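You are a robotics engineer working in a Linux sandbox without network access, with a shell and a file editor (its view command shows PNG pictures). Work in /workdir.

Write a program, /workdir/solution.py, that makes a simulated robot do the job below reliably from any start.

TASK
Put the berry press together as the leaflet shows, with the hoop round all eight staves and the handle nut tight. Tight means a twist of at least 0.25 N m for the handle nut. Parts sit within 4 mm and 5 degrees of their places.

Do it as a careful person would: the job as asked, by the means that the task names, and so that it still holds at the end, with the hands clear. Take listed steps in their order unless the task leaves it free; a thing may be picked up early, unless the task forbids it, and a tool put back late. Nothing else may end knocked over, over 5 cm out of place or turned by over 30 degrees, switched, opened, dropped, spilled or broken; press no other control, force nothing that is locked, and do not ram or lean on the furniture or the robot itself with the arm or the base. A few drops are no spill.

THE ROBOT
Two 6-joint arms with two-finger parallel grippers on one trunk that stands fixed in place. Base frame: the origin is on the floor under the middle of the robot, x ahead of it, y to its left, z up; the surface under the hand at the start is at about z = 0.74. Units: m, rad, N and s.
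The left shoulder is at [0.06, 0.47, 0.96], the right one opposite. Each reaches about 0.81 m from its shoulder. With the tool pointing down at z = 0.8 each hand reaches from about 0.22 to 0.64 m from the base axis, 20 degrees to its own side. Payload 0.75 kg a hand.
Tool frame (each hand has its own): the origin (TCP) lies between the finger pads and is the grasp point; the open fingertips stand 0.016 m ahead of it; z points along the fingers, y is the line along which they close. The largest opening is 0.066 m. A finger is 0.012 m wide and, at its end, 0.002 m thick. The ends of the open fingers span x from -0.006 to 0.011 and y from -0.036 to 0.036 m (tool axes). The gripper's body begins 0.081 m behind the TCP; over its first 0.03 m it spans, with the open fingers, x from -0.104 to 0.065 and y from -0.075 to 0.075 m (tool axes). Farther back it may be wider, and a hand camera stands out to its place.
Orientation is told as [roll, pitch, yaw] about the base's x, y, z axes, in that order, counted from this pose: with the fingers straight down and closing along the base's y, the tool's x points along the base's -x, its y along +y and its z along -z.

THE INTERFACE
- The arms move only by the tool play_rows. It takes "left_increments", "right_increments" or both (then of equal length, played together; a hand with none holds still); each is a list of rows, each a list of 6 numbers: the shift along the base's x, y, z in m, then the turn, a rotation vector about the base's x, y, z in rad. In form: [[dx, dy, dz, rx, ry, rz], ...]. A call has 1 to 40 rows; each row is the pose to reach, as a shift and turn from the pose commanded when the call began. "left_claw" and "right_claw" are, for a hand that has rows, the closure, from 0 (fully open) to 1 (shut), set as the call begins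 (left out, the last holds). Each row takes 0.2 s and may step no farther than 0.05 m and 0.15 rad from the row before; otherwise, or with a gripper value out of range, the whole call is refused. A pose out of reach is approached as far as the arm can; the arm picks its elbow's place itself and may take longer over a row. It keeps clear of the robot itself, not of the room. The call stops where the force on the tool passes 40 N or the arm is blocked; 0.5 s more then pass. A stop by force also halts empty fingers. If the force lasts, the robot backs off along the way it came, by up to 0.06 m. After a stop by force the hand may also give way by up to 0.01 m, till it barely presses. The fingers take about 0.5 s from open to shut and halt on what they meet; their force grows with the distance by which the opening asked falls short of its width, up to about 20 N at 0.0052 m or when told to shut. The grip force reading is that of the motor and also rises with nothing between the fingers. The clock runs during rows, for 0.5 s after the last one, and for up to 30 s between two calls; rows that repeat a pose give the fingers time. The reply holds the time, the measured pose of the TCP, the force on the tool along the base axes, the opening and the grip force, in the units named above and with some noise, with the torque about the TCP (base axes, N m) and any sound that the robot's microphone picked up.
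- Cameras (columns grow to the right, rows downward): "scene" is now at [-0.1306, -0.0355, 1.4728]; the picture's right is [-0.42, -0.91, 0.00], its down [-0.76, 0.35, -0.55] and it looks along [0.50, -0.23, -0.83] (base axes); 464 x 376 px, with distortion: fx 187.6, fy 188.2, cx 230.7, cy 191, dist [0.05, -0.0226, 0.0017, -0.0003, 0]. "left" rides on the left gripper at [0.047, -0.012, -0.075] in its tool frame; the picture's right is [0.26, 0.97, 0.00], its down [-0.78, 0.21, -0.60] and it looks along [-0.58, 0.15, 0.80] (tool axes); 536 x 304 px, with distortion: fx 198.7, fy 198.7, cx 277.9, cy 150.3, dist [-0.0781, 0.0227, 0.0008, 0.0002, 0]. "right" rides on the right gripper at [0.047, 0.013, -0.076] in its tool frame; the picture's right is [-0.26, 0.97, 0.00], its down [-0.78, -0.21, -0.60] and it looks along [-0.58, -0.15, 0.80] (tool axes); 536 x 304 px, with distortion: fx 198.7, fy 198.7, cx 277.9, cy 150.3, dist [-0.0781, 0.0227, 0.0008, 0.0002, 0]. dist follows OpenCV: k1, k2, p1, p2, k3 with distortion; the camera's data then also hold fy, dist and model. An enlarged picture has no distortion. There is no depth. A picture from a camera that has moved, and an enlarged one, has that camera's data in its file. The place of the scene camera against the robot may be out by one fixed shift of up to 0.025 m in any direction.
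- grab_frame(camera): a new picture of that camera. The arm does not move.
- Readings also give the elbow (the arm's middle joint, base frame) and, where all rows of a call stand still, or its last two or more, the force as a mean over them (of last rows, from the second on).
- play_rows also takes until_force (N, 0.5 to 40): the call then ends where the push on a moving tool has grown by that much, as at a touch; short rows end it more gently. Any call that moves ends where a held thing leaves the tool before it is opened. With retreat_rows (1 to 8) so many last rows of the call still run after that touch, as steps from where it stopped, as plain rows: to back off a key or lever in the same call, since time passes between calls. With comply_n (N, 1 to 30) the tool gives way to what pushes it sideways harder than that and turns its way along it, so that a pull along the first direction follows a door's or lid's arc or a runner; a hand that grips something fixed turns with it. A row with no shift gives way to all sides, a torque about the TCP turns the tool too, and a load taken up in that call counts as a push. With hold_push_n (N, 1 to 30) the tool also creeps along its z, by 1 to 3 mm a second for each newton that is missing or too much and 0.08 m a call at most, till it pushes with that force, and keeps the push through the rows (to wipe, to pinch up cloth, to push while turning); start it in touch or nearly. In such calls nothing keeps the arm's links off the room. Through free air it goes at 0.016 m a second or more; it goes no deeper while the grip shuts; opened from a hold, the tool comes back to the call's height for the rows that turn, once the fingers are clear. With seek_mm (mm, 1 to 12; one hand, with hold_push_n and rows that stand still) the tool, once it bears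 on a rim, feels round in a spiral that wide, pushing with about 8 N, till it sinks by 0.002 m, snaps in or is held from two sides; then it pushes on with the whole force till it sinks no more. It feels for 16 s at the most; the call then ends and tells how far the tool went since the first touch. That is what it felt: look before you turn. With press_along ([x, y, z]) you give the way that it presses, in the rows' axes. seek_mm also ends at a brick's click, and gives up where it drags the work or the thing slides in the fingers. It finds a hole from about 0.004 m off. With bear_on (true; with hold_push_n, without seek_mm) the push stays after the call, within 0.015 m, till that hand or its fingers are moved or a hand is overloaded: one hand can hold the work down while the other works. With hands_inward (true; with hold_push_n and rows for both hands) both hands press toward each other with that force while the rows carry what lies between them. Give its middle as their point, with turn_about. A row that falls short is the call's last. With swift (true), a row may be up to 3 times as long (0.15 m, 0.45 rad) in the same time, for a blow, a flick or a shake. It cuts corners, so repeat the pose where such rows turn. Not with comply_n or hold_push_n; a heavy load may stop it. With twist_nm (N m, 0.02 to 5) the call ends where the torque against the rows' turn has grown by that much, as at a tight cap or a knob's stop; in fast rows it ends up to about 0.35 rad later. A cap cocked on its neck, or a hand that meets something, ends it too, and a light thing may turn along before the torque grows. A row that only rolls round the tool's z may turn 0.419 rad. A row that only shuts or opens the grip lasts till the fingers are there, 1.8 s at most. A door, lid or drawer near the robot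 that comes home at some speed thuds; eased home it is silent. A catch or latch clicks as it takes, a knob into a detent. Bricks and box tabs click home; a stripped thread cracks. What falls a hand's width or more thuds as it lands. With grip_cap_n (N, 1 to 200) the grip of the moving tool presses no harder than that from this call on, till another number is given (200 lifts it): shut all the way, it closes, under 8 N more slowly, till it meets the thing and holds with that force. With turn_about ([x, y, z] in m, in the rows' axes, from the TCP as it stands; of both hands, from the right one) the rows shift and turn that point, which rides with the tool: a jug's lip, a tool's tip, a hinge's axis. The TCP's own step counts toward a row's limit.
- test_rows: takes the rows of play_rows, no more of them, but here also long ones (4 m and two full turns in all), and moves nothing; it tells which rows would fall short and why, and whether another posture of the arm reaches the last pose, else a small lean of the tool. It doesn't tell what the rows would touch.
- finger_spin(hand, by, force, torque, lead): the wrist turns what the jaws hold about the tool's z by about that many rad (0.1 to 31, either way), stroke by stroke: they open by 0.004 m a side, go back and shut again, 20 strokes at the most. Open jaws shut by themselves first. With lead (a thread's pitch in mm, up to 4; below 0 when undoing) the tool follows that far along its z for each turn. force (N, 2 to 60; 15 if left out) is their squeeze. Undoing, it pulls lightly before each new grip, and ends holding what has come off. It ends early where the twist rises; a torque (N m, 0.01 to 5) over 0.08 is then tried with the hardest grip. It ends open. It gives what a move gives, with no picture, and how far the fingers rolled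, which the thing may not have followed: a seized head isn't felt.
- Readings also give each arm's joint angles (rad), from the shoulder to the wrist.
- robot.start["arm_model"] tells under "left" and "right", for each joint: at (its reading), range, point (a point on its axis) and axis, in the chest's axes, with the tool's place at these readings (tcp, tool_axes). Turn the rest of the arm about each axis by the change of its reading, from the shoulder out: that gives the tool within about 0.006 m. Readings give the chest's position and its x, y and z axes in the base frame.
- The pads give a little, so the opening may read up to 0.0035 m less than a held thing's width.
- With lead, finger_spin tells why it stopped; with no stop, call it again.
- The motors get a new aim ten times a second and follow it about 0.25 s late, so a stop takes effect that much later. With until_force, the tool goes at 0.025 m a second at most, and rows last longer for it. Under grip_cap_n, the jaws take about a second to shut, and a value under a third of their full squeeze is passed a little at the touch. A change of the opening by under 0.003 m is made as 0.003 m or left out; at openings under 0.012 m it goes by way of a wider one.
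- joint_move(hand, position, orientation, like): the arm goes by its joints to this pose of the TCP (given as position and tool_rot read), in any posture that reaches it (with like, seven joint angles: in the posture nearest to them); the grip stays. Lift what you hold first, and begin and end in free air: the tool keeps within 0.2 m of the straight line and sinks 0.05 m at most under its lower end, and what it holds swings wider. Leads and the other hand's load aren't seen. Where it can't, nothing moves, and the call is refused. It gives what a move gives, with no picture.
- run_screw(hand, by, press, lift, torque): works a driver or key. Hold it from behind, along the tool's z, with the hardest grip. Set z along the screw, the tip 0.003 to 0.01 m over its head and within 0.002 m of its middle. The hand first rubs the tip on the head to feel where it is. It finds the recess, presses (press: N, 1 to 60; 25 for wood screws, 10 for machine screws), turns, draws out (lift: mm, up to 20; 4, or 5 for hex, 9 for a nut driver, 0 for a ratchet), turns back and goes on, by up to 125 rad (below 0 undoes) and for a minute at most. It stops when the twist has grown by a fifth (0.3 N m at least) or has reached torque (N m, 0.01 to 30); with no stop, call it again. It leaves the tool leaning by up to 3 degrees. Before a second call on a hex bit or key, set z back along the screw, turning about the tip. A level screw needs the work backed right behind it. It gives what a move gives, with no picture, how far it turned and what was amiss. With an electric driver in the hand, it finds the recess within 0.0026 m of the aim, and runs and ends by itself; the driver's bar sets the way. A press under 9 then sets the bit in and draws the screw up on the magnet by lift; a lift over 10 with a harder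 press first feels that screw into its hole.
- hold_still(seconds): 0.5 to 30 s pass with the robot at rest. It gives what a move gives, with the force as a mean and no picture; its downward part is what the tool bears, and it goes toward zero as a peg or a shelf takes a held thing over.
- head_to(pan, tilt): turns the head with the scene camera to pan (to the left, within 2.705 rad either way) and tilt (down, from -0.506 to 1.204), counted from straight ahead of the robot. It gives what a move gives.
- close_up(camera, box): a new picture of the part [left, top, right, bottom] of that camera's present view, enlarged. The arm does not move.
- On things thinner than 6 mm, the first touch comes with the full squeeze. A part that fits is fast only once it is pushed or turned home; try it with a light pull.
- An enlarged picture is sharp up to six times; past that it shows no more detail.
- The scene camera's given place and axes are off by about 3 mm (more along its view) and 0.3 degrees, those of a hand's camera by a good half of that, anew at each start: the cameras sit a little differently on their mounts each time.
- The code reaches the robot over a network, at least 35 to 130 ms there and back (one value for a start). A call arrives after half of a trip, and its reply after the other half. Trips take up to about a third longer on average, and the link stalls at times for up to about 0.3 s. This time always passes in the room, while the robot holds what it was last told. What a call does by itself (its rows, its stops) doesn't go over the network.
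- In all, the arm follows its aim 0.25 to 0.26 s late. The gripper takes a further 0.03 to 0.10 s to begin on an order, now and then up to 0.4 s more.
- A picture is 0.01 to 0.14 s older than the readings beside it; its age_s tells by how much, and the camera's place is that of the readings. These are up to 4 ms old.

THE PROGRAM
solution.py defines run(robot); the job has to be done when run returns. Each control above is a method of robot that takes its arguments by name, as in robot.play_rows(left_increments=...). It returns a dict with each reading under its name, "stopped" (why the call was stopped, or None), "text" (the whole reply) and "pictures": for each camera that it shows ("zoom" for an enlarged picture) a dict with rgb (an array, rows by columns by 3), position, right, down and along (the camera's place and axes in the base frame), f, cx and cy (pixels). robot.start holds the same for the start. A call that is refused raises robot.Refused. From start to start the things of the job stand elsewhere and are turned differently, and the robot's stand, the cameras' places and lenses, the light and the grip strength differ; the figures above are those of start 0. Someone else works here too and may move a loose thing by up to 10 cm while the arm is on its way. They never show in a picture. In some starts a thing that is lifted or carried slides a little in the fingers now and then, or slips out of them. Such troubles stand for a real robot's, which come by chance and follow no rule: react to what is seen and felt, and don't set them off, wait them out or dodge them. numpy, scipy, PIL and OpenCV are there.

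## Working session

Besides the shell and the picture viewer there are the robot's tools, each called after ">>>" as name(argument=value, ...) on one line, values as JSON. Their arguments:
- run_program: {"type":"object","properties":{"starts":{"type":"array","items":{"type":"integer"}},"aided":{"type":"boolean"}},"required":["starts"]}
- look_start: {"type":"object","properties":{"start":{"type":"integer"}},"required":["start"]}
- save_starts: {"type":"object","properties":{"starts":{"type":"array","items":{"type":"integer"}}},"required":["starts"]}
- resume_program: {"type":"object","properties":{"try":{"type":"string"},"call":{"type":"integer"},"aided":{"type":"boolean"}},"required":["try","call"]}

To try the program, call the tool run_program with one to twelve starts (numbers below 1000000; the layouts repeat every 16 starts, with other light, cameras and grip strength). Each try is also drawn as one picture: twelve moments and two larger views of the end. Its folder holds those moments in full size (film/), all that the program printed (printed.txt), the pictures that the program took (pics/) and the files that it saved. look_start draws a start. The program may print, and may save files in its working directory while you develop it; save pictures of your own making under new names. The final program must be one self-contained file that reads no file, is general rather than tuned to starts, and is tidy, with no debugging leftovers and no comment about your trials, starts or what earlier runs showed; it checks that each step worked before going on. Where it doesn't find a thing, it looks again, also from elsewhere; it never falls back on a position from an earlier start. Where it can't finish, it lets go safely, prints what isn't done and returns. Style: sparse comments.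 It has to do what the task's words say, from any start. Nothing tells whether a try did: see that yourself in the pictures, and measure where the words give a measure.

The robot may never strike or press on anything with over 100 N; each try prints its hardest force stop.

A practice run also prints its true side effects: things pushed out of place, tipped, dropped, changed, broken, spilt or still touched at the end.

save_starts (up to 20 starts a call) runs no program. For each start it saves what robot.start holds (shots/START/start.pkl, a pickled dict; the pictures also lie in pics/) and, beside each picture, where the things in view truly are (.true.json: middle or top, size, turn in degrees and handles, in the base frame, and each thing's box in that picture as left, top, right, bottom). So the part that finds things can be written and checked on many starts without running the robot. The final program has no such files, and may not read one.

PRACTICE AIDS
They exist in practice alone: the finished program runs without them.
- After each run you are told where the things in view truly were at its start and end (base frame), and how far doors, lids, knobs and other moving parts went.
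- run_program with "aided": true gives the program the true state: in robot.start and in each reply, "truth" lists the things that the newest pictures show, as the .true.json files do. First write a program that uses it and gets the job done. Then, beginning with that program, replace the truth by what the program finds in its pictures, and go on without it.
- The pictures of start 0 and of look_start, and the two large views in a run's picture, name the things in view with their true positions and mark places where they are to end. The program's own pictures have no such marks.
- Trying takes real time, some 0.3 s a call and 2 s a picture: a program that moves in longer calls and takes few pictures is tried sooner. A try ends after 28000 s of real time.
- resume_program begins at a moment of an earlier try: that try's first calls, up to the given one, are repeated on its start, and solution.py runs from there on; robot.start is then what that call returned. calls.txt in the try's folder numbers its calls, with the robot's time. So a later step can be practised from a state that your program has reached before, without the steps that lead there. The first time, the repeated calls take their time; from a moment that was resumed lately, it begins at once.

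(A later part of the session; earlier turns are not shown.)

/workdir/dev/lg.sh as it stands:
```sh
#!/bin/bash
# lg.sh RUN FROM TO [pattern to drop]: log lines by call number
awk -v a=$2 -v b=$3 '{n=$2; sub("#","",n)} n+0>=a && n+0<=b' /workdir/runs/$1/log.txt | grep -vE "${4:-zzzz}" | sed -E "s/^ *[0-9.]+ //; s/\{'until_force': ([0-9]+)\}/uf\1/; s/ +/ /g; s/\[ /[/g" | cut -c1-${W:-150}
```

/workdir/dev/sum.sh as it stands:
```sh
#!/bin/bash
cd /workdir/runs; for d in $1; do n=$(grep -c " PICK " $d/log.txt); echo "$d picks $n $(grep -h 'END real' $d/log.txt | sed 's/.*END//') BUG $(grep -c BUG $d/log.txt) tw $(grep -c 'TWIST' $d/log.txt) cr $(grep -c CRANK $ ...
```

>>> run_program(starts=[66,68,70,71,73,74,75,79], aided=true)

```text
start 66: the program ran to its end; ended at 1274 s after 1036 calls; force stops 0; side effects: none; picture: runs/036_start66/film.png
truly, at the start (base frame, m): screw sleeve middle [0.301, -0.112, 0.775], turned 132.0 degrees; oak pressing disc middle [0.311, -0.348, 0.754], turned 42.0 degrees; spacer block middle [0.553, -0.072, 0.749], turned 51.0 degrees; spacer block middle [0.288, 0.354, 0.749], turned 100.0 degrees; thrust head middle [0.556, -0.273, 0.748], turned -87.0 degrees; brass ring middle [0.272, -0.527, 0.744], turned -62.0 degrees; basket stave middle [0.388, 0.199, 0.79], turned 160.0 degrees; basket stave middle [0.313, 0.012, 0.79], turned -156.0 degrees; basket stave middle [0.42, -0.032, 0.79], turned -156.0 degrees; basket stave middle [0.626, 0.082, 0.79], turned -70.0 degrees; basket stave middle [0.383, 0.039, 0.79], turned -19.0 degrees; basket stave middle [0.29, 0.211, 0.79], turned 109.0 degrees; basket stave middle [0.559, 0.304, 0.79], turned -107.0 degrees; basket stave middle [0.372,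 0.114, 0.79], turned 160.0 degrees; iron hoop middle [0.542, -0.448, 0.748], turned -90.0 degrees; handle nut middle [0.296, 0.092, 0.752], turned 165.0 degrees
truly, at the end (base frame, m): screw sleeve middle [0.445, -0.15, 0.811], turned 28.0 degrees; oak pressing disc middle [0.445, -0.15, 0.86], turned -156.0 degrees; spacer block middle [0.445, -0.15, 0.883], turned 170.0 degrees; spacer block middle [0.445, -0.15, 0.901], turned -168.0 degrees; thrust head middle [0.446, -0.149, 0.918], turned -131.0 degrees; brass ring middle [0.444, -0.151, 0.93], turned 135.0 degrees; basket stave middle [0.387, -0.15, 0.826], turned 0.0 degrees; basket stave middle [0.486, -0.109, 0.826], turned 45.0 degrees; basket stave middle [0.486, -0.191, 0.826], turned 135.0 degrees; basket stave middle [0.404, -0.191, 0.826], turned -135.0 degrees; basket stave middle [0.503, -0.15, 0.826], turned 0.0 degrees; basket stave middle [0.445, -0.208, 0.826], turned -90.0 degrees; basket stave middle [0.404, -0.109, 0.826], turned -45.0 degrees; basket stave middle [0.445, -0.092, 0.826], turned 90.0 degrees; iron hoop middle [0.444, -0.15, 0.864], turned -90.0 degrees; handle nut middle [0.445, -0.15, 0.946], turned 134.0 degrees
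The press is together and its handle nut is tight.

start 68: the program ran to its end; ended at 1629 s after 1347 calls; force stops 0; side effects: none; picture: runs/036_start68/film.png
truly, at the start (base frame, m): screw sleeve middle [0.308, -0.033, 0.775], turned -161.0 degrees; oak pressing disc middle [0.613, -0.11, 0.754], turned -125.0 degrees; spacer block middle [0.419, 0.303, 0.749], turned 57.0 degrees; spacer block middle [0.424, 0.178, 0.749], turned 53.0 degrees; thrust head middle [0.329, -0.327, 0.748], turned -45.0 degrees; brass ring middle [0.483, -0.397, 0.744], turned -78.0 degrees; basket stave middle [0.73, 0.265, 0.79], turned 5.0 degrees; basket stave middle [0.76, 0.168, 0.79], turned -85.0 degrees; basket stave middle [0.357, 0.153, 0.79], turned 153.0 degrees; basket stave middle [0.663, 0.229, 0.79], turned -146.0 degrees; basket stave middle [0.406, 0.426, 0.79], turned 102.0 degrees; basket stave middle [0.67, 0.043, 0.79], turned 125.0 degrees; basket stave middle [0.347, 0.279, 0.79], turned -88.0 degrees; basket stave middle [0.597, 0.486, 0.746], turned -140.0 degrees; iron hoop middle [0.608, -0.339, 0.748], turned 89.0 degrees; handle nut middle [0.485, -0.171, 0.752], turned 125.0 degrees
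truly, at the end (base frame, m): screw sleeve middle [0.495, 0.001, 0.811], turned 178.0 degrees; oak pressing disc middle [0.496, 0.0, 0.86], turned -141.0 degrees; spacer block middle [0.495, 0.0, 0.901], turned -27.0 degrees; spacer block middle [0.496, -0.001, 0.883], turned 6.0 degrees; thrust head middle [0.495, 0.0, 0.918], turned -122.0 degrees; brass ring middle [0.494, 0.0, 0.93], turned -141.0 degrees; basket stave middle [0.437, 0.0, 0.826], turned 0.0 degrees; basket stave middle [0.454, 0.042, 0.826], turned 135.0 degrees; basket stave middle [0.495, 0.058, 0.826], turned 90.0 degrees; basket stave middle [0.553, 0.0, 0.826], turned 180.0 degrees; basket stave middle [0.536, -0.041, 0.826], turned -45.0 degrees; basket stave middle [0.454, -0.041, 0.826], turned 45.0 degrees; basket stave middle [0.536, 0.041, 0.826], turned 45.0 degrees; basket stave middle [0.495, -0.058, 0.826], turned 90.0 degrees; iron hoop middle [0.495, -0.001, 0.864], turned 90.0 degrees; handle nut middle [0.495, 0.0, 0.946], turned -2.0 degrees
The press is together and its handle nut is tight.

start 70: the program ran to its end; ended at 711 s after 594 calls; force stops 1, the hardest at 40 N; side effects: none; picture: runs/036_start70/film.png
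truly, at the start (base frame, m): screw sleeve middle [0.572, 0.167, 0.775], turned -116.0 degrees; oak pressing disc middle [0.346, -0.33, 0.754], turned -61.0 degrees; spacer block middle [0.612, 0.082, 0.749], turned 123.0 degrees; spacer block middle [0.322, 0.302, 0.749], turned -21.0 degrees; thrust head middle [0.3, -0.523, 0.748], turned -153.0 degrees; brass ring middle [0.44, -0.601, 0.744], turned -121.0 degrees; basket stave middle [0.277, 0.075, 0.79], turned 17.0 degrees; basket stave middle [0.26, -0.15, 0.746], turned 8.0 degrees; basket stave middle [0.283, -0.086, 0.79], turned -41.0 degrees; basket stave middle [0.35, 0.217, 0.79], turned -90.0 degrees; basket stave middle [0.298, 0.16, 0.79], turned -53.0 degrees; basket stave middle [0.608, -0.117, 0.79], turned -140.0 degrees; basket stave middle [0.415, 0.316, 0.79], turned -82.0 degrees; basket stave middle [0.493, 0.34, 0.79], turned -101.0 degrees; iron hoop middle [0.53, -0.399, 0.748], turned -6.0 degrees; handle nut middle [0.388, 0.003, 0.752], turned -93.0 degrees
truly, at the end (base frame, m): screw sleeve middle [0.444, -0.15, 0.811], turned -159.0 degrees; oak pressing disc middle [0.346, -0.33, 0.754], turned -61.0 degrees; spacer block middle [0.612, 0.082, 0.749], turned 123.0 degrees; spacer block middle [0.322, 0.302, 0.749], turned -21.0 degrees; thrust head middle [0.3, -0.523, 0.748], turned -153.0 degrees; brass ring middle [0.44, -0.601, 0.744], turned -121.0 degrees; basket stave middle [0.277, 0.075, 0.79], turned 17.0 degrees; basket stave middle [0.26, -0.15, 0.746], turned 8.0 degrees; basket stave middle [0.283, -0.086, 0.79], turned -41.0 degrees; basket stave middle [0.35, 0.217, 0.79], turned -90.0 degrees; basket stave middle [0.298, 0.16, 0.79], turned -53.0 degrees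; basket stave middle [0.608, -0.117, 0.79], turned -140.0 degrees; basket stave middle [0.415, 0.316, 0.79], turned -82.0 degrees; basket stave middle [0.493, 0.34, 0.79], turned -101.0 degrees; iron hoop middle [0.53, -0.399, 0.748], turned -6.0 degrees; handle nut middle [0.388, 0.003, 0.752], turned -93.0 degrees
Not done: 1 x sleeve not fitted; 4 x stave not fitted; 4 x stave not fitted; 1 x hoop not fitted; 1 x pressing disc not fitted; 1 x spacer not fitted; 1 x spacer not fitted; 1 x thrust head not fitted; 1 x brass ring not fitted; 1 x handle nut not fitted; the handle nut is not tight. Last setback: no sleeve is to be seen.

start 71: the program ran to its end; ended at 1161 s after 915 calls; force stops 0; side effects: none; picture: runs/036_start71/film.png
truly, at the start (base frame, m): screw sleeve middle [0.295, 0.046, 0.775], turned -158.0 degrees; oak pressing disc middle [0.373, -0.412, 0.754], turned 80.0 degrees; spacer block middle [0.299, -0.108, 0.749], turned 102.0 degrees; spacer block middle [0.284, 0.226, 0.749], turned 148.0 degrees; thrust head middle [0.354, -0.534, 0.748], turned -87.0 degrees; brass ring middle [0.308, -0.598, 0.744], turned -97.0 degrees; basket stave middle [0.615, -0.086, 0.79], turned -80.0 degrees; basket stave middle [0.329, -0.046, 0.79], turned -68.0 degrees; basket stave middle [0.417, -0.072, 0.79], turned 86.0 degrees; basket stave middle [0.6, 0.195, 0.79], turned -25.0 degrees; basket stave middle [0.298, 0.116, 0.79], turned 134.0 degrees; basket stave middle [0.6, -0.185, 0.79], turned -131.0 degrees; basket stave middle [0.615, -0.271, 0.79], turned 38.0 degrees; basket stave middle [0.482, -0.341, 0.79], turned 173.0 degrees; iron hoop middle [0.532, -0.487, 0.748], turned -97.0 degrees; handle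 nut middle [0.328, -0.262, 0.752], turned 93.0 degrees
truly, at the end (base frame, m): screw sleeve middle [0.445, -0.199, 0.811], turned 166.0 degrees; oak pressing disc middle [0.444, -0.2, 0.86], turned 77.0 degrees; spacer block middle [0.446, -0.199, 0.883], turned 102.0 degrees; spacer block middle [0.445, -0.199, 0.901], turned 45.0 degrees; thrust head middle [0.445, -0.2, 0.918], turned 120.0 degrees; brass ring middle [0.445, -0.2, 0.93], turned 62.0 degrees; basket stave middle [0.404, -0.24, 0.826], turned 45.0 degrees; basket stave middle [0.486, -0.241, 0.826], turned -45.0 degrees; basket stave middle [0.486, -0.159, 0.826], turned 45.0 degrees; basket stave middle [0.445, -0.258, 0.826], turned 90.0 degrees; basket stave middle [0.445, -0.142, 0.826], turned 90.0 degrees; basket stave middle [0.387, -0.2, 0.826], turned 180.0 degrees; basket stave middle [0.404, -0.159, 0.826], turned 135.0 degrees; basket stave middle [0.503, -0.2, 0.826], turned 0.0 degrees; iron hoop middle [0.445, -0.2, 0.864], turned -90.0 degrees; handle nut middle [0.445, -0.2, 0.946], turned -54.0 degrees
The press is together and its handle nut is tight.

start 73: the program ran to its end; ended at 1318 s after 1015 calls; force stops 0; side effects: none; picture: runs/036_start73/film.png
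truly, at the start (base frame, m): screw sleeve middle [0.41, 0.025, 0.775], turned 24.0 degrees; oak pressing disc middle [0.558, -0.625, 0.754], turned -10.0 degrees; spacer block middle [0.66, -0.189, 0.749], turned -165.0 degrees; spacer block middle [0.32, 0.044, 0.749], turned -156.0 degrees; thrust head middle [0.344, -0.464, 0.748], turned 18.0 degrees; brass ring middle [0.361, -0.617, 0.744], turned -62.0 degrees; basket stave middle [0.599, -0.131, 0.79], turned 169.0 degrees; basket stave middle [0.305, -0.186, 0.79], turned 152.0 degrees; basket stave middle [0.702, 0.22, 0.79], turned -3.0 degrees; basket stave middle [0.385, -0.089, 0.79], turned -128.0 degrees; basket stave middle [0.654, -0.051, 0.79], turned 172.0 degrees; basket stave middle [0.65, 0.056, 0.79], turned -78.0 degrees; basket stave middle [0.33, -0.255, 0.79], turned 87.0 degrees; basket stave middle [0.434, 0.1, 0.79], turned 165.0 degrees; iron hoop middle [0.539, -0.411, 0.748], turned 23.0 degrees; handle nut middle [0.471, -0.059, 0.752], turned -14.0 degrees
truly, at the end (base frame, m): screw sleeve middle [0.496, -0.199, 0.811], turned 11.0 degrees; oak pressing disc middle [0.495, -0.2, 0.86], turned -29.0 degrees; spacer block middle [0.496, -0.199, 0.901], turned 143.0 degrees; spacer block middle [0.496, -0.2, 0.883], turned 148.0 degrees; thrust head middle [0.496, -0.199, 0.918], turned -172.0 degrees; brass ring middle [0.495, -0.2, 0.93], turned -99.0 degrees; basket stave middle [0.495, -0.142, 0.826], turned 90.0 degrees; basket stave middle [0.553, -0.2, 0.826], turned 0.0 degrees; basket stave middle [0.495, -0.258, 0.826], turned 90.0 degrees; basket stave middle [0.536, -0.241, 0.826], turned -44.0 degrees; basket stave middle [0.454, -0.159, 0.826], turned 135.0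 degrees; basket stave middle [0.454, -0.241, 0.826], turned -135.0 degrees; basket stave middle [0.536, -0.159, 0.826], turned -135.0 degrees; basket stave middle [0.437, -0.2, 0.826], turned 180.0 degrees; iron hoop middle [0.495, -0.201, 0.864], turned 90.0 degrees; handle nut middle [0.495, -0.2, 0.946], turned -48.0 degrees
The press is together and its handle nut is tight.

start 74: the program ran to its end; ended at 1223 s after 998 calls; force stops 0; side effects: none; picture: runs/036_start74/film.png
truly, at the start (base frame, m): screw sleeve middle [0.288, 0.075, 0.775], turned 45.0 degrees; oak pressing disc middle [0.301, -0.381, 0.754], turned -93.0 degrees; spacer block middle [0.623, 0.079, 0.749], turned 100.0 degrees; spacer block middle [0.293, 0.182, 0.749], turned -69.0 degrees; thrust head middle [0.329, -0.739, 0.748], turned -21.0 degrees; brass ring middle [0.455, -0.56, 0.744], turned -119.0 degrees; basket stave middle [0.3, 0.013, 0.79], turned -119.0 degrees; basket stave middle [0.386, 0.188, 0.79], turned 171.0 degrees; basket stave middle [0.613, 0.149, 0.758], turned 64.0 degrees; basket stave middle [0.553, -0.117, 0.79], turned -10.0 degrees; basket stave middle [0.349, 0.27, 0.79], turned 9.0 degrees; basket stave middle [0.424, 0.276, 0.79], turned -169.0 degrees; basket stave middle [0.303, -0.2, 0.79], turned -109.0 degrees; basket stave middle [0.577, -0.06, 0.79], turned 87.0 degrees; iron hoop middle [0.556, -0.407, 0.748], turned -90.0 degrees; handle nut middle [0.398, -0.036, 0.752], turned -24.0 degrees
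truly, at the end (base frame, m): screw sleeve middle [0.446, -0.2, 0.811], turned -49.0 degrees; oak pressing disc middle [0.446, -0.2, 0.86], turned 43.0 degrees; spacer block middle [0.445, -0.199, 0.901], turned -133.0 degrees; spacer block middle [0.446, -0.199, 0.883], turned -77.0 degrees; thrust head middle [0.446, -0.199, 0.918], turned -28.0 degrees; brass ring middle [0.446, -0.199, 0.93], turned -72.0 degrees; basket stave middle [0.445, -0.142, 0.826], turned 90.0 degrees; basket stave middle [0.404, -0.241, 0.826], turned 45.0 degrees; basket stave middle [0.445, -0.258, 0.826], turned 90.0 degrees; basket stave middle [0.486, -0.159, 0.826], turned -135.0 degrees; basket stave middle [0.403, -0.159, 0.826], turned 135.0 degrees; basket stave middle [0.387, -0.2, 0.826], turned 180.0 degrees; basket stave middle [0.486, -0.241, 0.826], turned -45.0 degrees; basket stave middle [0.503, -0.2, 0.826], turned 180.0 degrees; iron hoop middle [0.445, -0.2, 0.864], turned 90.0 degrees; handle nut middle [0.445, -0.2, 0.946], turned -15.0 degrees
The press is together and its handle nut is tight.

start 75: the program ran to its end; ended at 1730 s after 1585 calls; force stops 0; side effects: berry nut is still touched; picture: runs/036_start75/film.png
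truly, at the start (base frame, m): screw sleeve middle [0.328, 0.208, 0.775], turned -26.0 degrees; oak pressing disc middle [0.381, -0.208, 0.754], turned -106.0 degrees; spacer block middle [0.36, 0.061, 0.749], turned 66.0 degrees; spacer block middle [0.684, 0.307, 0.749], turned -169.0 degrees; thrust head middle [0.357, -0.343, 0.748], turned 57.0 degrees; brass ring middle [0.52, -0.507, 0.744], turned -97.0 degrees; basket stave middle [0.397, 0.196, 0.79], turned 27.0 degrees; basket stave middle [0.425, 0.261, 0.79], turned 155.0 degrees; basket stave middle [0.521, 0.458, 0.746], turned -163.0 degrees; basket stave middle [0.318, -0.074, 0.79], turned -173.0 degrees; basket stave middle [0.497, 0.09, 0.79], turned -106.0 degrees; basket stave middle [0.454, 0.423, 0.746], turned -126.0 degrees; basket stave middle [0.339, -0.004, 0.79], turned -114.0 degrees; basket stave middle [0.429, 0.415, 0.79], turned -162.0 degrees; iron hoop middle [0.569, -0.355, 0.748], turned -163.0 degrees; handle nut middle [0.602, -0.133, 0.752], turned 29.0 degrees
truly, at the end (base frame, m): screw sleeve middle [0.495, -0.049, 0.811], turned -144.0 degrees; oak pressing disc middle [0.496, -0.05, 0.86], turned -163.0 degrees; spacer block middle [0.494, -0.05, 0.883], turned 86.0 degrees; spacer block middle [0.495, -0.051, 0.901], turned 120.0 degrees; thrust head middle [0.496, -0.05, 0.918], turned -29.0 degrees; brass ring middle [0.494, -0.05, 0.93], turned -106.0 degrees; basket stave middle [0.454, -0.009, 0.826], turned -45.0 degrees; basket stave middle [0.536, -0.009, 0.826], turned 45.0 degrees; basket stave middle [0.495, -0.108, 0.826], turned -90.0 degrees; basket stave middle [0.553, -0.05, 0.826], turned -180.0 degrees; basket stave middle [0.437, -0.05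, 0.826], turned -180.0 degrees; basket stave middle [0.454, -0.091, 0.826], turned 45.0 degrees; basket stave middle [0.535, -0.09, 0.826], turned -45.0 degrees; basket stave middle [0.495, 0.008, 0.826], turned 90.0 degrees; iron hoop middle [0.495, -0.05, 0.864], turned -90.0 degrees; handle nut middle [0.495, -0.05, 0.946], turned 7.0 degrees
EXC KeyboardInterrupt('dev cap')

start 79: the program ran to its end; ended at 1156 s after 926 calls; force stops 0; side effects: none; picture: runs/036_start79/film.png
truly, at the start (base frame, m): screw sleeve middle [0.47, 0.215, 0.775], turned -38.0 degrees; oak pressing disc middle [0.386, -0.5, 0.754], turned 155.0 degrees; spacer block middle [0.388, -0.002, 0.749], turned -10.0 degrees; spacer block middle [0.602, -0.189, 0.749], turned 95.0 degrees; thrust head middle [0.323, -0.626, 0.748], turned 164.0 degrees; brass ring middle [0.465, -0.755, 0.744], turned -87.0 degrees; basket stave middle [0.302, 0.011, 0.79], turned 52.0 degrees; basket stave middle [0.331, -0.327, 0.79], turned -171.0 degrees; basket stave middle [0.379, -0.241, 0.79], turned 120.0 degrees; basket stave middle [0.374, -0.104, 0.79], turned -15.0 degrees; basket stave middle [0.559, 0.151, 0.79], turned -155.0 degrees; basket stave middle [0.342, -0.163, 0.79], turned 69.0 degrees; basket stave middle [0.331, -0.088, 0.79], turned 157.0 degrees; basket stave middle [0.716, 0.074, 0.79], turned -176.0 degrees; iron hoop middle [0.587, -0.517, 0.748], turned -92.0 degrees; handle nut middle [0.44, -0.13, 0.752], turned -94.0 degrees
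truly, at the end (base frame, m): screw sleeve middle [0.496, -0.299, 0.811], turned -28.0 degrees; oak pressing disc middle [0.495, -0.299, 0.86], turned 39.0 degrees; spacer block middle [0.496, -0.299, 0.901], turned 41.0 degrees; spacer block middle [0.496, -0.3, 0.883], turned 51.0 degrees; thrust head middle [0.495, -0.3, 0.918], turned 119.0 degrees; brass ring middle [0.495, -0.3, 0.93], turned 45.0 degrees; basket stave middle [0.536, -0.341, 0.826], turned -45.0 degrees; basket stave middle [0.495, -0.358, 0.826], turned -90.0 degrees; basket stave middle [0.552, -0.3, 0.826], turned 0.0 degrees; basket stave middle [0.536, -0.259, 0.826], turned -135.0 degrees; basket stave middle [0.454, -0.259, 0.826], turned -45.0 degrees; basket stave middle [0.437, -0.3, 0.826], turned 0.0 degrees; basket stave middle [0.495, -0.242, 0.826], turned -90.0 degrees; basket stave middle [0.454, -0.342, 0.826], turned -135.0 degrees; iron hoop middle [0.494, -0.3, 0.864], turned -91.0 degrees; handle nut middle [0.495, -0.3, 0.946], turned 128.0 degrees
The press is together and its handle nut is tight.
```

```bash
cd /workdir; dev/sum.sh '036*'; grep -v "     play" runs/036_start70/log.txt | sed -n '/BASE/,$p' | cut -c1-190 | head -70
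```

```text
036_start66 picks 21  real 2403 BUG 0 tw 1 cr 1: [the spacer is not where it was x1 @757] 
    HOOP truth [-0.1 -0.3 -0.5] [([0.444, -0.15, 0.864], -90.0, 0)] [0, 0, 0, 1, 0, 1, 0, 0]
 M 1.02  M 0.02  M -0.07 
036_start68 picks 21  real 3100 BUG 0 tw 2 cr 1: [the stave does not go in x1 @792] 
    HOOP truth [-0.2  0.7 -0.5] [([0.495, -0.001, 0.864], 90.0, 0)] [1, 0, 0, 0, 0, 0, 0, 0]
 M 0.93  M -0.13  M 0.13 
036_start70 picks 1  real 1329 BUG 0 tw 0 cr 0: [ in row 7 (left hand): the held thing left the tool; the commanded pose x1 @156] [no sleeve is to be seen x9 @204] 

036_start71 picks 19  real 2208 BUG 0 tw 1 cr 1: [ in row 16 (right hand): the held thing left the tool; the commanded po x1 @738] 
    HOOP truth [-0.7  0.  -0.5] [([0.445, -0.2, 0.864], -90.0, 0)] [1, 1, 0, 0, 1, 0, 1, 0]
 M 1.07  M -0.04  M -0.08 
036_start73 picks 22  real 2529 BUG 0 tw 1 cr 1: [ in row 4 (right hand): the held thing left the tool; the commanded pos x1 @809] 
    HOOP truth [-0.4  1.1 -0.5] [([0.495, -0.201, 0.864], 90.0, 0)] [0, 0, 0, 0, 1, 0, 0, 0]
 M 0.90  M -0.11  M -0.04 
036_start74 picks 19  real 2469 BUG 0 tw 1 cr 1: [the sleeve has been moved x1 @90] 
    HOOP truth [-0.7 -0.1 -0.5] [([0.445, -0.2, 0.864], 90.0, 0)] [0, 0, 1, 0, 1, 0, 0, 0]
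 M 0.89  M -0.08  M -0.07 
036_start75 picks 20  real 3302 BUG 0 tw 5 cr 1: [the stave does not go in x1 @663] [the spacer is not where it was x1 @1313] [no stave is to be seen x1 @1008] 
    HOOP truth [-0.6 -0.1 -0.5] [([0.495, -0.05, 0.864], -90.0, 0)] [0, 0, 1, 0, 0, 1, 1, 0]

036_start79 picks 20  real 2226 BUG 0 tw 1 cr 1: 
    HOOP truth [ 0.1 -0.4 -0.5] [([0.494, -0.3, 0.864], -91.0, 0)] [1, 1, 1, 0, 0, 0, 0, 0]
 M 0.94  M 0.11  M 0.02 
 139.3 #79 BASE [ 464.3 -148.5  740. ] -0.512519189037857 true shift [19.9  1.4  0. ]
 139.3 #79 PICK sleeve left at [590.8 168.3 775. ] rest 0 w 34 tilt 66 skew 0 cost 4.9 to [ 464.3 -148.5  775.5] None real 213
 150.3 #85   refit sleeve [594.4 166.8 775. ] score 0.88 shown 0.83 [ 3.5 -1.5] rise 1.3 yaw 2.8
 150.3 #85   refit spacer [634.6  79.8 749. ] score 0.77 shown 0.71 [ 3.7 -4. ] rise 0.7 yaw -0.9
 152.9 #88   refit sleeve [594.7 168.2 775. ] score 0.88 shown 0.78 [0.3 1.4] rise 0.5 yaw 2.8
 161.6 #98   load sup 0.90 seen 67 [-0.2 -0.5  0.3] [ 0. -0. -0.] truth [ 2.8  0.1 -0.2]
 166.8 #101   press sup 0.00 seen 0 [0. 0. 0.] [0. 0. 0.]
 166.8 #102   press(scene) sup 0.88 seen 536 [ 0.1 -0.1 -0.2] [-0.1  0.   0.2]
 166.8 #103   load sup 0.95 seen 183 [-0.7  0.1  0.8] [ 0.  -0.3  0. ] truth [-0.   0.1 -0.2]
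 176.5 #113   feel left -0.7 [-0.4  1.4 -0.8]
 182.4 #118   feel left 139.7 [ -0.9   2.6 139.7]
 182.4 #118   lower [ -0.9   2.6 135.7]
 186.3 #122   press sup 0.00 seen 0 [0. 0. 0.] [0. 0. 0.]
 186.3 #123   press(scene) sup 0.88 seen 538 [ 0.3 -0.1 -0.2] [-0.1  0.   0.2]
 186.3 #124   load sup 0.95 seen 187 [-1.3  0.1  2.9] [ 0.  -2.3 -0.1] truth [-0.6 -0.9 -0.7]
 197.7 #136   feel left -0.2 [-0.2  1.2 -0.1]
 223.7 #154   feel left 8.3 [ 0.1 -1.1  8.3]
 223.7 #154   lower [ 0.1 -1.1  4.3]
 226.4 #155    ! play_rows stopped in row 11 (left hand): the force on the tool passed its limit at 40 N (the readings are from after the stop); the commanded pose is now the measured one
 229.0 #156    ! play_rows stopped in row 7 (left hand): the held thing left the tool; the commanded pose is now the measured one
 229.0 #156 TROUBLE the left arm was stopped on its way: stopped in row 7 (left hand): the held thing left the tool; the commanded pose is now the measured one
 229.0 #156 FREE [('sleeve', 0.0), (None, 65.9)]
 237.6 #173   HEADREST 0 score 0.95 other 0.91 scene [([0.3, -0.523, 0.748], -153.0, 0)]
 237.6 #173 SEARCH ['sleeve']
 281.5 #204 TROUBLE no sleeve is to be seen
 281.5 #204 FREE [(None, 65.9), (None, 65.9)]
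 290.1 #221   HEADREST 0 score 0.94 other 0.90 scene [([0.3, -0.523, 0.748], -153.0, 0)]
 290.1 #221 SEARCH ['sleeve']
 316.2 #237      creep [ 0.   0.1 -1.4]
 334.1 #252 TROUBLE no sleeve is to be seen
 334.1 #252 FREE [(None, 65.9), (None, 65.9)]
 342.6 #269   HEADREST 0 score 0.94 other 0.91 scene [([0.3, -0.523, 0.748], -153.0, 0)]
 342.6 #269 SEARCH ['sleeve']
 386.5 #300 TROUBLE no sleeve is to be seen
 386.5 #300 FREE [(None, 65.9), (None, 65.9)]
 395.0 #317   HEADREST 0 score 0.95 other 0.92 scene [([0.3, -0.523, 0.748], -153.0, 0)]
 395.0 #317 SEARCH ['sleeve']
 439.7 #348 TROUBLE no sleeve is to be seen
 439.7 #348 FREE [(None, 65.9), (None, 65.9)]
 447.9 #365   HEADREST 0 score 0.94 other 0.91 scene [([0.3, -0.523, 0.748], -153.0, 0)]
 447.9 #365 SEARCH ['sleeve']
 492.1 #396 TROUBLE no sleeve is to be seen
 492.1 #396 FREE [(None, 65.9), (None, 65.9)]
 500.5 #413   HEADREST 0 score 0.94 other 0.91 scene [([0.3, -0.523, 0.748], -153.0, 0)]
 500.5 #413 SEARCH ['sleeve']
 544.5 #444 TROUBLE no sleeve is to be seen
 544.5 #444 FREE [(None, 65.9), (None, 65.9)]
 553.0 #461   HEADREST 0 score 0.94 other 0.91 scene [([0.3, -0.523, 0.748], -153.0, 0)]
 553.0 #461 SEARCH ['sleeve']
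 560.1 #464      creep [-0.1 -0.4 -1. ]
 590.4 #486      creep [ 1.  -0.7  0.2]
 597.3 #492 TROUBLE no sleeve is to be seen
 597.3 #492 FREE [(None, 65.9), (None, 65.9)]
 605.7 #509   HEADREST 0 score 0.94 other 0.91 scene [([0.3, -0.523, 0.748], -153.0, 0)]
 605.7 #509 SEARCH ['sleeve']
 635.5 #528      creep [0.8 0.6 0.7]
 649.5 #540 TROUBLE no sleeve is to be seen
 649.5 #540 FREE [(None, 65.9), (None, 65.9)]
 658.0 #557   HEADREST 0 score 0.94 other 0.91 scene [([0.3, -0.523, 0.748], -153.0, 0)]
 658.0 #557 SEARCH ['sleeve']
 701.9 #588 TROUBLE no sleeve is to be seen
 701.9 #588 FREE [(None, 65.9), (None, 65.9)]
 710.4 #594   press(scene) sup 0.79 seen 540 [ 0.5 -0.2 -0.4] [-0.1  0.   0.2]
 710.4 #594 last left [  8.2 -21.5  92.   -1.5 109.8   8. ]
 710.4 #594 last right [ -8.2 -20.8  91.9   1.7 109.3  -7.9]
 710.4 #594 END real 1329
```

```bash
cd /workdir; W=170 dev/lg.sh 036_start70 98 157 | cut -c1-170; ls runs/036_start70/v01*
```

```text
#98 load sup 0.90 seen 67 [-0.2 -0.5 0.3] [0. -0. -0.] truth [2.8 0.1 -0.2]
#99 play l 16 mFalse err [-0.2 -2.8 -0.7] [2. -1. -0.8] q 0.80 0.62 F [-12.6 16.7 -2.2] gap 32.0 
#101 press sup 0.00 seen 0 [0. 0. 0.] [0. 0. 0.]
#102 press(scene) sup 0.88 seen 536 [0.1 -0.1 -0.2] [-0.1 0. 0.2]
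#103 load sup 0.95 seen 183 [-0.7 0.1 0.8] [0. -0.3 0. ] truth [-0. 0.1 -0.2]
#104 play l 2 err [6.9 1.2 -2.9] [-0.1 0.3 0.5] q 0.88 0.55 F [11.6 -15.4 0.2] gap 32.0 
#105 play l 1 err [-1.9 -0.2 -4. ] [0. 0.6 0.2] q 0.92 0.53 F [14.6 -16.7 -1.3] gap 32.0 
#106 play l 1 err [0. 0.8 -1. ] [0.2 0.2 -0.2] q 0.91 0.55 F [-4.2 4.1 -6. ] gap 32.0 
#107 play l 1 err [1.5 0.4 1.5] [-0.1 -0.3 0.4] q 0.91 0.54 F [1.5 -0.3 -3.5] gap 32.0 
#108 play l 1 err [-0.3 -0.8 2.3] [-0.2 -0.2 -0.1] q 0.90 0.54 F [0.1 -0.5 -2.1] gap 32.0 
#109 play l 1 err [-1.5 -1.1 1. ] [-0.4 0.2 -0.2] q 0.91 0.54 F [7.8 -10. 1.8] gap 32.0 
#110 play l 1 err [0.1 1. -1.7] [0.4 0.2 0.2] q 0.91 0.54 F [2.7 -2.4 -1. ] gap 32.0 
#111 play l 1 p err [-0.8 -0.3 1.1] [0.3 -0. -0.1] q 0.92 0.54 F [5.9 -9.5 1.9] gap 32.0 
#112 play l 5 u6 p err [-0.4 1. 4.4] [-0.7 -0.4 0.2] q 0.96 0.50 F [2. -3.1 3.3] gap 32.0 
#113 play l 2 u6 p err [-0.3 1.5 -0.8] [-0.2 0.1 -0. ] q 0.95 0.51 F [4.7 -4.4 -1.3] gap 32.0 STOP
#113 feel left -0.7 [-0.4 1.4 -0.8]
#114 play l 1 p err [-0. 1.2 -0.7] [0.1 0.2 0.2] q 0.97 0.50 F [7.5 -8.7 0.5] gap 32.0 
#115 play l 30 u7 p err [-1.3 3.6 139.6] [0.2 0.1 0.6] q 1.02 0.46 F [-0.8 -2.3 -4.2] gap 32.0 STOP
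#116 play l 28 u7 p err [-1.3 3.5 139.5] [0.2 -0. 0.6] q 1.02 0.46 F [1.9 -5. -3.2] gap 32.0 STOP
#117 play l 1 p err [-1. 2.4 3.2] [0.4 0. -0.2] q 1.01 0.48 F [-6.1 4.7 -3. ] gap 32.0 
#118 play l 1 p err [-0.2 1.6 3. ] [-0.1 0.3 -0.1] q 1.00 0.48 F [-7.5 10.4 3.1] gap 32.0 
#118 feel left 139.7 [-0.9 2.6 139.7]
#118 lower [-0.9 2.6 135.7]
#119 play l 6 err [-1.9 -1.9 9.3] [0.1 0.2 -0.8] q 0.82 0.62 F [-1.1 1.6 -6.3] gap 32.0 
#120 play l 2 mFalse err [0.2 -0.2 1.1] [-0. -0.3 -0.2] q 0.86 0.58 F [14.5 -16.4 0.3] gap 32.0 
#122 press sup 0.00 seen 0 [0. 0. 0.] [0. 0. 0.]
#123 press(scene) sup 0.88 seen 538 [0.3 -0.1 -0.2] [-0.1 0. 0.2]
#124 load sup 0.95 seen 187 [-1.3 0.1 2.9] [0. -2.3 -0.1] truth [-0.6 -0.9 -0.7]
#125 play l 2 err [-0.5 3.6 1.6] [0.2 0.2 0.4] q 0.88 0.59 F [-0.1 0.2 0.9] gap 32.0 
#126 play l 1 err [-1.1 0.2 1.3] [0.1 0.2 -0.2] q 0.86 0.59 F [-12.5 14.3 -1.3] gap 32.0 
#127 play l 1 err [-0.2 -1. 3.6] [-0.5 -0.2 -0.2] q 0.86 0.59 F [-0.3 0.6 2.1] gap 32.0 
#128 play l 1 err [0.2 1.1 -5.5] [0.2 0. 0.3] q 0.89 0.57 F [4.4 -3.8 1.7] gap 32.0 
#129 play l 1 err [-0.2 1.5 -3.8] [0.6 0.4 0.2] q 0.87 0.59 F [-10.8 14. -3. ] gap 32.0 
#130 play l 1 err [-0.9 -1.4 3.7] [-0.5 0.2 -0.1] q 0.86 0.59 F [-12.9 14.3 -1.2] gap 32.0 
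#131 play l 1 err [-0.7 -1. 1.6] [-0.2 -0.3 -0.3] q 0.86 0.59 F [4.2 -3.7 3.4] gap 32.0 
#132 play l 1 p err [0.9 1.3 -0.1] [0.3 -0.2 0.1] q 0.86 0.59 F [-2.3 4.2 1. ] gap 32.0 
#133 play l 6 u6 p err [-0.4 0.8 7.1] [0.5 0.5 0.2] q 0.88 0.58 F [-6.6 9.6 -3. ] gap 32.0 STOP
#134 play l 4 u6 p err [-0.4 -1.7 12.9] [-0.5 -0.5 -0.3] q 0.87 0.57 F [1.7 -3.2 3. ] gap 32.0 
#135 play l 1 p err [0. 1.7 -3. ] [0.7 0.1 0.4] q 0.88 0.58 F [2.5 -2.4 2.5] gap 32.0 
#136 play l 4 u6 p err [-0. 0.8 -0.1] [0.4 0.2 -0.2] q 0.89 0.57 F [2.4 -3.1 3.9] gap 32.0 
#136 feel left -0.2 [-0.2 1.2 -0.1]
#137 play l 1 p err [0.6 -0.1 -1.5] [0.1 0.5 0.2] q 0.91 0.55 F [9.9 -11. 1. ] gap 32.0 
#138 play l 30 u7 p err [-0.5 1.3 131.9] [-1.3 -0.7 0.8] q 1.01 0.45 F [-0.2 -1.3 -1.3] gap 32.0 STOP
#139 play l 27 u7 p err [-0.5 1.4 129.6] [-1.2 -0.7 1. ] q 1.02 0.45 F [-0.5 0.7 -1.9] gap 32.0 STOP
#140 play l 1 p err [1. -2.5 12.2] [0.2 0.2 -1.1] q 0.92 0.54 F [-13.2 16.1 -1.3] gap 32.0 
#141 play l 1 p err [1.9 -1.7 -4.6] [0.2 0.3 0.1] q 0.95 0.51 F [13.6 -17. -3.1] gap 32.0 
#142 play l 27 u7 p err [-0.4 0.9 114.1] [0.7 0.3 0.8] q 0.99 0.46 F [-3.5 2. -4.3] gap 32.0 STOP
#143 play l 23 u7 p err [-0.3 0.8 102.8] [1.4 1.1 0.8] q 0.99 0.47 F [1.3 -3.8 -3.6] gap 32.0 STOP
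#144 play l 21 u7 p err [-0.4 1. 102.8] [2. 1.2 0.7] q 0.98 0.48 F [-4.1 2.7 -2. ] gap 32.0 STOP
#145 play l 1 p err [0.6 -0.3 4.3] [0.9 0.4 0.1] q 0.99 0.47 F [1.7 -4.7 1.9] gap 32.0 
#146 play l 1 p err [0.2 -0.2 -1. ] [0. 0.1 0.3] q 1.01 0.45 F [7. -10.7 1. ] gap 32.0 
#147 play l 21 u7 p err [-0.2 1.2 76.6] [0.3 0.6 0.5] q 1.03 0.43 F [0.5 -1.8 -4.1] gap 32.0 STOP
#148 play l 16 u7 p err [-0.3 0.6 77.4] [0.1 0.7 0.4] q 1.03 0.43 F [3.9 -4.5 -0.3] gap 32.0 STOP
#149 play l 1 p err [0.1 0.2 2.7] [0.2 -0.1 0.2] q 1.03 0.43 F [1.8 -1.6 4.1] gap 32.0 
#150 play l 1 p err [-0.1 0.5 -5.1] [0.2 0. 0.1] q 1.04 0.43 F [3.3 -5.3 4.5] gap 32.0 
#151 play l 14 u7 p err [-0.3 1.2 5.5] [0.7 0.7 0.6] q 1.04 0.40 F [5.3 -8.4 -7.3] gap 32.0 STOP
#152 play l 2 u7 p err [1. 1. 8.3] [-0.2 0.3 -0.2] q 1.03 0.41 F [6.3 -7.7 -2.4] gap 32.0 STOP
#153 play l 1 p err [-0.4 -0.4 2.6] [0.1 -0.6 -0.4] q 1.03 0.41 F [0.4 1.7 1.9] gap 32.0 
#154 play l 1 p err [0.3 -0.8 3.4] [-0.4 0.2 0.4] q 1.04 0.40 F [2.2 0.1 3.9] gap 32.0 
#154 feel left 8.3 [0.1 -1.1 8.3]
#154 lower [0.1 -1.1 4.3]
#155 ! play_rows stopped in row 11 (left hand): the force on the tool passed its limit at 40 N (the readings are from after the stop); the commanded pose is now the measu
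#155 play l 20 err [1. -1.5 -174. ] [4. 3.4 -2.5] q 0.91 0.52 F [4.5 -4.5 1.4] gap 32.0 STOP
#156 ! play_rows stopped in row 7 (left hand): the held thing left the tool; the commanded pose is now the measured one
#156 play l 23 m err [119. -558.9 -239.4] [-34.5 -36.7 -53.6] q 0.96 0.62 F [0.2 -1.1 -1.3] gap 0.0 STOP
#156 TROUBLE the left arm was stopped on its way: stopped in row 7 (left hand): the held thing left the tool; the commanded pose is now the measured one
#156 FREE [('sleeve', 0.0), (None, 65.9)]
runs/036_start70/v0101_press.jpg
runs/036_start70/v0102_press.jpg
runs/036_start70/v0103_load.jpg
runs/036_start70/v0103_loadscene.jpg
runs/036_start70/v0122_press.jpg
runs/036_start70/v0123_press.jpg
runs/036_start70/v0124_load.jpg
runs/036_start70/v0124_loadscene.jpg
runs/036_start70/v0173_overview.jpg
```

```bash
cd /workdir; grep -v "     play" runs/036_start75/log.txt | sed -n '/PICK handle/,$p' | cut -c1-170 | head -70
```

```text
1530.8 #1467 PICK handle nut right at [ 577.7 -139.9  752. ] rest 0 w 35 tilt 54 skew 0 cost 11.6 to [470.8 -57.1 946. ] None real 2971
1538.3 #1471   refit handle nut [ 578.  -141.2  752. ] score 0.94 shown 1.00 [ 0.3 -1.3] rise 0.4 yaw 0.4
1540.8 #1474   refit handle nut [ 577.9 -141.   752. ] score 0.90 shown 1.00 [-0.1  0.2] rise 0.4 yaw -0.0
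1550.9 #1486   load sup 0.59 seen 131 [-0.2  0.5 -0.2] [0.3 0.2 0.6] truth [-2.2 -1.3  0.4]
1557.3 #1489   press sup 0.98 seen 26 [-0.3 -0.2  0. ] [-0.  0.  0.]
1557.3 #1490   press(scene) sup 0.78 seen 1331 [ 0.5 -0.2 -0.2] [-0.1  0.   0.2]
1557.3 #1491   load sup 0.93 seen 254 [-0.4  0.   0.8] [ 0.8 -0.2  0.7] truth [-0.9  0.   0.3]
1565.3 #1499   feel left 4.1 [-0.2  0.1  4.1]
1565.3 #1499   lower [-0.2  0.1  0.1]
1566.3 #1501   load sup 0.89 seen 139 [ 0.3  0.  -0.3] [0.3 0.5 0.6] truth [-0.8 -0.3 -0.1]
1570.6 #1505   press sup 0.76 seen 279 [-0.1 -0.3  0.1] [-0.  -0.  -0.1]
1570.6 #1505   SITS handle nut True sup 0.92 seen 163 [-0.2 -0.3  0.1] [-0.2  0.3 -1. ]
1570.6 #1505   placed handle nut truth [-0.6 -0.1  0. ]
1574.6 #1507   press(scene) sup 0.78 seen 1244 [ 0.4 -0.3 -0.2] [-0.1  0.   0.2]
1574.6 #1507 NUT [([0.495, -0.05, 0.958], 43.0, 0)]
1574.6 #1507   gap 11.78 yaw 43
1574.6 #1507 CRANK 2066
1638.4 #1525   press(scene) sup 0.75 seen 1243 [ 0.4 -0.3 -0.2] [-0.1  0.   0.2]
1638.4 #1525 NUT [([0.495, -0.05, 0.946], 132.0, 0)]
1638.4 #1525   gap 0.62 yaw 132
1638.4 #1525 TWIST
1646.2 #1529      creep [-0.2 -0.1 -1.1]
1646.2 #1529   press sup 0.77 seen 518 [-0.4 -0.4  0.2] [-0.2  0.   0. ]
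1663.7 #1542   tight False
1667.5 #1544   press(scene) sup 0.77 seen 1244 [ 0.4 -0.3 -0.2] [-0.1  0.   0.2]
1667.5 #1544 NUT [([0.495, -0.05, 0.946], 20.0, 0)]
1667.5 #1544   gap -0.02 yaw 20
1667.5 #1544 TWIST
1675.4 #1548   press sup 0.81 seen 516 [ 0.5 -0.3  0. ] [-0.1  0.2  0.1]
1686.9 #1557   tight False
1691.1 #1559   press(scene) sup 0.77 seen 1244 [ 0.4 -0.3 -0.2] [-0.1  0.   0.2]
1691.1 #1559 NUT [([0.495, -0.05, 0.946], 11.0, 0)]
1691.1 #1559   gap -0.08 yaw 10
1691.1 #1559 TWIST
1698.8 #1563   press sup 0.76 seen 554 [ 0.2 -0.4  0.3] [-0.1  0.1  0. ]
1710.2 #1571   tight False
1714.1 #1573   press(scene) sup 0.77 seen 1244 [ 0.4 -0.3 -0.2] [-0.1  0.   0.2]
1714.1 #1573 NUT [([0.495, -0.05, 0.946], 8.0, 0)]
1714.1 #1573   gap -0.00 yaw 8
1714.1 #1573 TWIST
1722.2 #1577   press sup 0.85 seen 453 [ 0.3  1.4 -0.4] [-0.1  0.4  0.1]
1728.9 #1584    ! play_rows stopped in row 3 (left hand): the torque grew by the amount asked; the commanded pose is now the measured one
1729.7 #1586 Traceback (most recent call last):
  File "solution.py", line 1941, in run
    try: body(Tap(robot))
         ~~~~^^^^^^^^^^^^
  File "solution.py", line 1962, in run
    try: _run(robot)
         ~~~~^^^^^^^
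  File "solution.py", line 1770, in run
    job.advance() if job.steps else job.get_bearings()
    ~~~~~~~~~~~^^
  File "solution.py", line 1815, in <lambda>
    f = getattr(cls, name); setattr(cls, name, lambda *a, **k: g(f, *a, **k))
                                                               ~^^^^^^^^^^^^
  File "solution.py", line 1888, in logged
    try: return f(*a, **k)
                ~^^^^^^^^^
  File "solution.py", line 1815, in <lambda>
    f = getattr(cls, name); setattr(cls, name, lambda *a, **k: g(f, *a, **k))
                                                               ~^^^^^^^^^^^^
  File "solution.py", line 1870, in _
    n = len(s.placed); checkpoint("advance"); f(s)
                                              ~^^^
  File "solution.py", line 1712, in advance
    return self.tighten()
           ~~~~~~~~~~~~^^
  File "solution.py", line 1626, in tighten
    self.tight = self.twist(nut)
                 ~~~~~~~~~~^^^^^
```

```bash
cd /workdir; W=170 dev/lg.sh 036_start75 1526 1586 | grep -v "press\|NUT\|gap [-0-9.]* yaw" | cut -c1-150
```

```text
#1526 play r 16 mFalse err [-3.8 0.7 -12.7] [-0.7 1.7 0.2] q 0.80 1.45 F [-13.7 -8.9 -3. ] M -0.01 gap 50.6 
#1527 play r 3 err [1.6 -3.7 2.2] [-0.3 -0.1 -0.1] q 0.83 1.38 F [3.8 2.4 4.6] M -0.04 gap 50.6 
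#1529 creep [-0.2 -0.1 -1.1]
#1530 play r 1 err [0.9 -2.5 -0.8] [0.1 0.2 0.1] q 0.82 1.38 F [-15. -10.9 -3.1] M 0.01 gap 50.6 
#1531 play r 1 err [1.1 0.4 0.2] [0.2 0. 0. ] q 0.81 1.38 F [-16.6 -11.9 -4.3] M 0.06 gap 50.6 
#1532 play r 1 p err [-0.8 1.9 1. ] [-0. -0.1 0.1] q 0.81 1.37 F [3.2 1.9 4.5] M 0.13 gap 50.6 
#1533 play r 1 p err [-1.6 1.9 -0.3] [-0.1 0.1 -0.3] q 0.83 1.34 F [3.4 1.4 4.3] M 0.02 gap 50.6 
#1534 play r 1 p err [-1.7 0.6 -2.9] [-0.2 0.4 0.3] q 0.84 1.33 F [-4.6 -3.5 1.7] M -0.03 gap 50.6 
#1535 play r 1 err [0.1 1.7 -3.8] [0. -0. -0.1] q 0.84 1.32 F [16.2 11.2 2.7] M 0.07 gap 50.6 
#1536 play r 1 err [-1.9 0.8 -2. ] [-0.2 0.5 0.2] q 0.83 1.33 F [7.3 4.5 -1.9] M 0.15 gap 50.6 
#1537 play r 1 err [0.1 0.5 0.8] [-0.1 -0.3 -0.3] q 0.84 1.32 F [17.6 12.4 1.7] M -0.06 gap 50.6 
#1538 play r 3 err [-0.2 -0.1 1.3] [0.2 -0.1 0. ] q 0.84 1.32 F [17.4 12. 2.1] M 0.02 gap 34.8 
#1539 play r 12 t0.3 err [-0.8 -1.1 0.4] [-2.1 -0.1 -0.2] q 1.26 0.81 F [-8.3 -11.5 -3.2] M 0.11 gap 34.3 
#1540 play r 8 t0.3 err [-0.7 -0.7 0.4] [-2.2 -0.2 0.6] q 0.70 1.45 F [-13.3 -21.7 -3.8] M 0.45 gap 34.3 
#1541 play r 3 err [0.5 1.5 0.6] [0.2 -0.2 -0.3] q 0.68 1.46 F [-11.4 -18. -2.5] M 0.10 gap 43.2 
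#1542 play r 6 err [1.7 3.4 4.8] [0.3 -0.7 0. ] q 0.47 1.64 F [-10.5 -19.7 -6.2] M 0.01 gap 43.2 
#1542 tight False
#1543 play r 16 mFalse err [-1.2 -0.7 13.7] [1.3 0.4 -1. ] q 1.59 1.93 F [7. 0.7 5.4] M -0.14 gap 43.2 
#1544 TWIST
#1545 play r 15 mFalse err [0.2 0.3 -10.7] [-1. -0.1 0.2] q 1.58 0.67 F [-3.4 -6.2 1.2] M -0.07 gap 50.2 
#1546 play r 3 err [0.1 -5.4 -6.1] [-0.4 0.4 -0.4] q 1.53 0.63 F [-7.2 -8.5 -1.4] M -0.17 gap 50.2 
#1549 play r 1 err [-0.1 0.9 0. ] [-0.1 -0.1 0. ] q 1.50 0.64 F [-7.7 -11. -0.7] M 0.01 gap 50.2 
#1550 play r 1 p err [-0.2 1.3 1.2] [0. 0.3 0.1] q 1.48 0.63 F [-8. -9.3 -0.9] M -0.15 gap 50.2 
#1551 play r 1 p err [0.1 1.2 2.7] [0.1 -0.3 0.1] q 1.47 0.62 F [-7.8 -8.8 0.2] M -0.02 gap 50.2 
#1552 play r 1 p err [-0. 0.3 1.1] [0.2 0. 0. ] q 1.46 0.61 F [-9. -10.2 -0.3] M -0.15 gap 50.2 
#1553 play r 1 p err [0.8 0. -0.3] [0.3 -0. -0.1] q 1.45 0.60 F [-8.3 -9.7 -1.2] M -0.16 gap 50.2 
#1554 play r 3 err [0.1 0.7 0. ] [-0.3 0.2 -0.1] q 1.44 0.61 F [-9.6 -11.5 -0.4] M 0.19 gap 34.0 
#1555 play r 7 t0.3 err [5.8 -3.8 -0. ] [-1.5 -0.7 -0.1] q 0.78 1.40 F [-10.2 -19.2 -0.2] M 0.24 gap 34.2 
#1556 play r 3 err [-4.1 5.6 0.2] [0.4 -0.3 0.5] q 0.79 1.40 F [-1.2 -2.7 1.8] M -0.03 gap 42.4 
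#1557 play r 6 err [-3.6 3.7 -5.4] [-0.9 0.3 0.5] q 0.71 1.53 F [-1.8 -3.3 -5.9] M 0.06 gap 42.1 
#1557 tight False
#1558 play r 17 mFalse err [1.1 1.2 18.3] [1.5 0.3 -1.9] q 1.56 1.94 F [6.1 0.4 5.6] M -0.12 gap 42.1 
#1559 TWIST
#1560 play r 15 mFalse err [-1.4 1.9 -5.9] [-0.5 -0. 0.2] q 1.54 0.62 F [1.2 0.8 3.8] M -0.02 gap 51.1 
#1561 play r 4 err [-0.4 -6.4 -7.1] [-0.9 0.4 -0.2] q 1.50 0.58 F [-9.6 -8.4 -1.1] M -0.04 gap 51.1 
#1564 play r 1 err [0.2 -0.4 -1.5] [0.2 0.3 -0.1] q 1.47 0.59 F [-7.9 -8.5 -2.4] M -0.01 gap 51.1 
#1565 play r 1 p err [0. 0.9 0.1] [0.1 0.3 -0.1] q 1.45 0.58 F [-8.4 -8.7 -0.9] M 0.01 gap 51.1 
#1566 play r 1 p err [-0. 1.2 -0.7] [0.1 0.1 0.1] q 1.44 0.57 F [-9. -8.7 -0.2] M -0.12 gap 51.1 
#1567 play r 1 p err [0.1 0.7 0.5] [0.2 -0.4 0.2] q 1.43 0.55 F [-8.4 -9.8 -0.5] M -0.01 gap 51.1 
#1568 play r 3 err [0.7 0.4 0.6] [0. 0.1 0. ] q 1.42 0.56 F [-8.1 -8.9 -0.1] M -0.02 gap 34.8 
#1569 play r 10 t0.3 err [5.5 -2.8 0.3] [-1.8 -0.9 -0.5] q 0.75 1.41 F [-9.4 -19.2 -1. ] M 0.09 gap 35.0 
#1570 play r 3 err [-3.4 3.2 0.1] [-0.1 0. -0.1] q 0.73 1.43 F [-9.1 -16.3 -3. ] M 0.12 gap 42.8 
#1571 play r 6 err [-0.2 4.1 0.3] [-0.2 0.1 0.8] q 0.60 1.58 F [-1.9 -2.9 -5. ] M 0.10 gap 42.8 
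#1571 tight False
#1572 play r 16 mFalse err [1.1 -2.2 16.2] [1.3 0.2 -1.5] q 1.57 1.93 F [6.1 0.2 6. ] M -0.15 gap 42.8 
#1573 TWIST
#1574 play l 18 mFalse err [-2. -3.5 -13.1] [1.4 0.3 -0.2] q 1.11 0.87 F [-6.1 13.6 -1.4] M -0.07 gap 51.4 
#1575 play l 3 err [2.6 4.8 -1.2] [0.1 0.3 0.3] q 1.05 0.83 F [-6.7 9.6 -1.1] M 0.07 gap 51.4 
#1578 play l 1 err [1. 1.4 -0.7] [-0. 0. 0.2] q 1.04 0.84 F [-8. 13.9 -2. ] M 0.03 gap 51.4 
#1579 play l 1 err [-0.9 -0.2 -0.6] [0. -0. 0.1] q 1.04 0.84 F [-6.9 11. -1.3] M -0.01 gap 51.4 
#1580 play l 1 p err [0.9 0.9 0.4] [0.1 0.1 -0.1] q 1.01 0.84 F [-8.6 12.4 -1. ] M 0.16 gap 51.4 
#1581 play l 1 p err [0.3 0.8 -2.2] [-0.1 -0. -0.3] q 1.00 0.82 F [-8.2 12.1 -1.2] M 0.06 gap 51.4 
#1582 play l 1 p err [0.8 -0.2 0.1] [-0.2 0.2 0.2] q 0.95 0.84 F [-10. 13.8 -1.3] M 0.00 gap 51.4 
#1583 play l 3 err [0.7 -1.1 -0.2] [-0. -0.1 -0.1] q 0.94 0.84 F [-2.4 3.2 1.4] M -0.11 gap 34.8 
#1584 ! play_rows stopped in row 3 (left hand): the torque grew by the amount asked; the commanded pose is now the measured one
#1584 play l 12 t0.3 err [0.8 0.6 0.3] [0.4 0.3 58.8] q 1.07 0.65 F [-3.2 6.2 -3.8] M -0.04 gap 34.8 STOP
#1585 play l 1 p err [0.5 -0.6 -0.3] [-0.3 0.2 0.4] q 1.09 0.61 F [3. -7.6 1.5] M 0.42 gap 35.3 
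#1586 Traceback (most recent call last):
#1586 last left [-51.6 38.2 62.4 11.6 34.7 -25.1]
#1586 last right [-8.6 -20.2 90. 1.4 110.6 -6.5]
#1586 END real 3302
```

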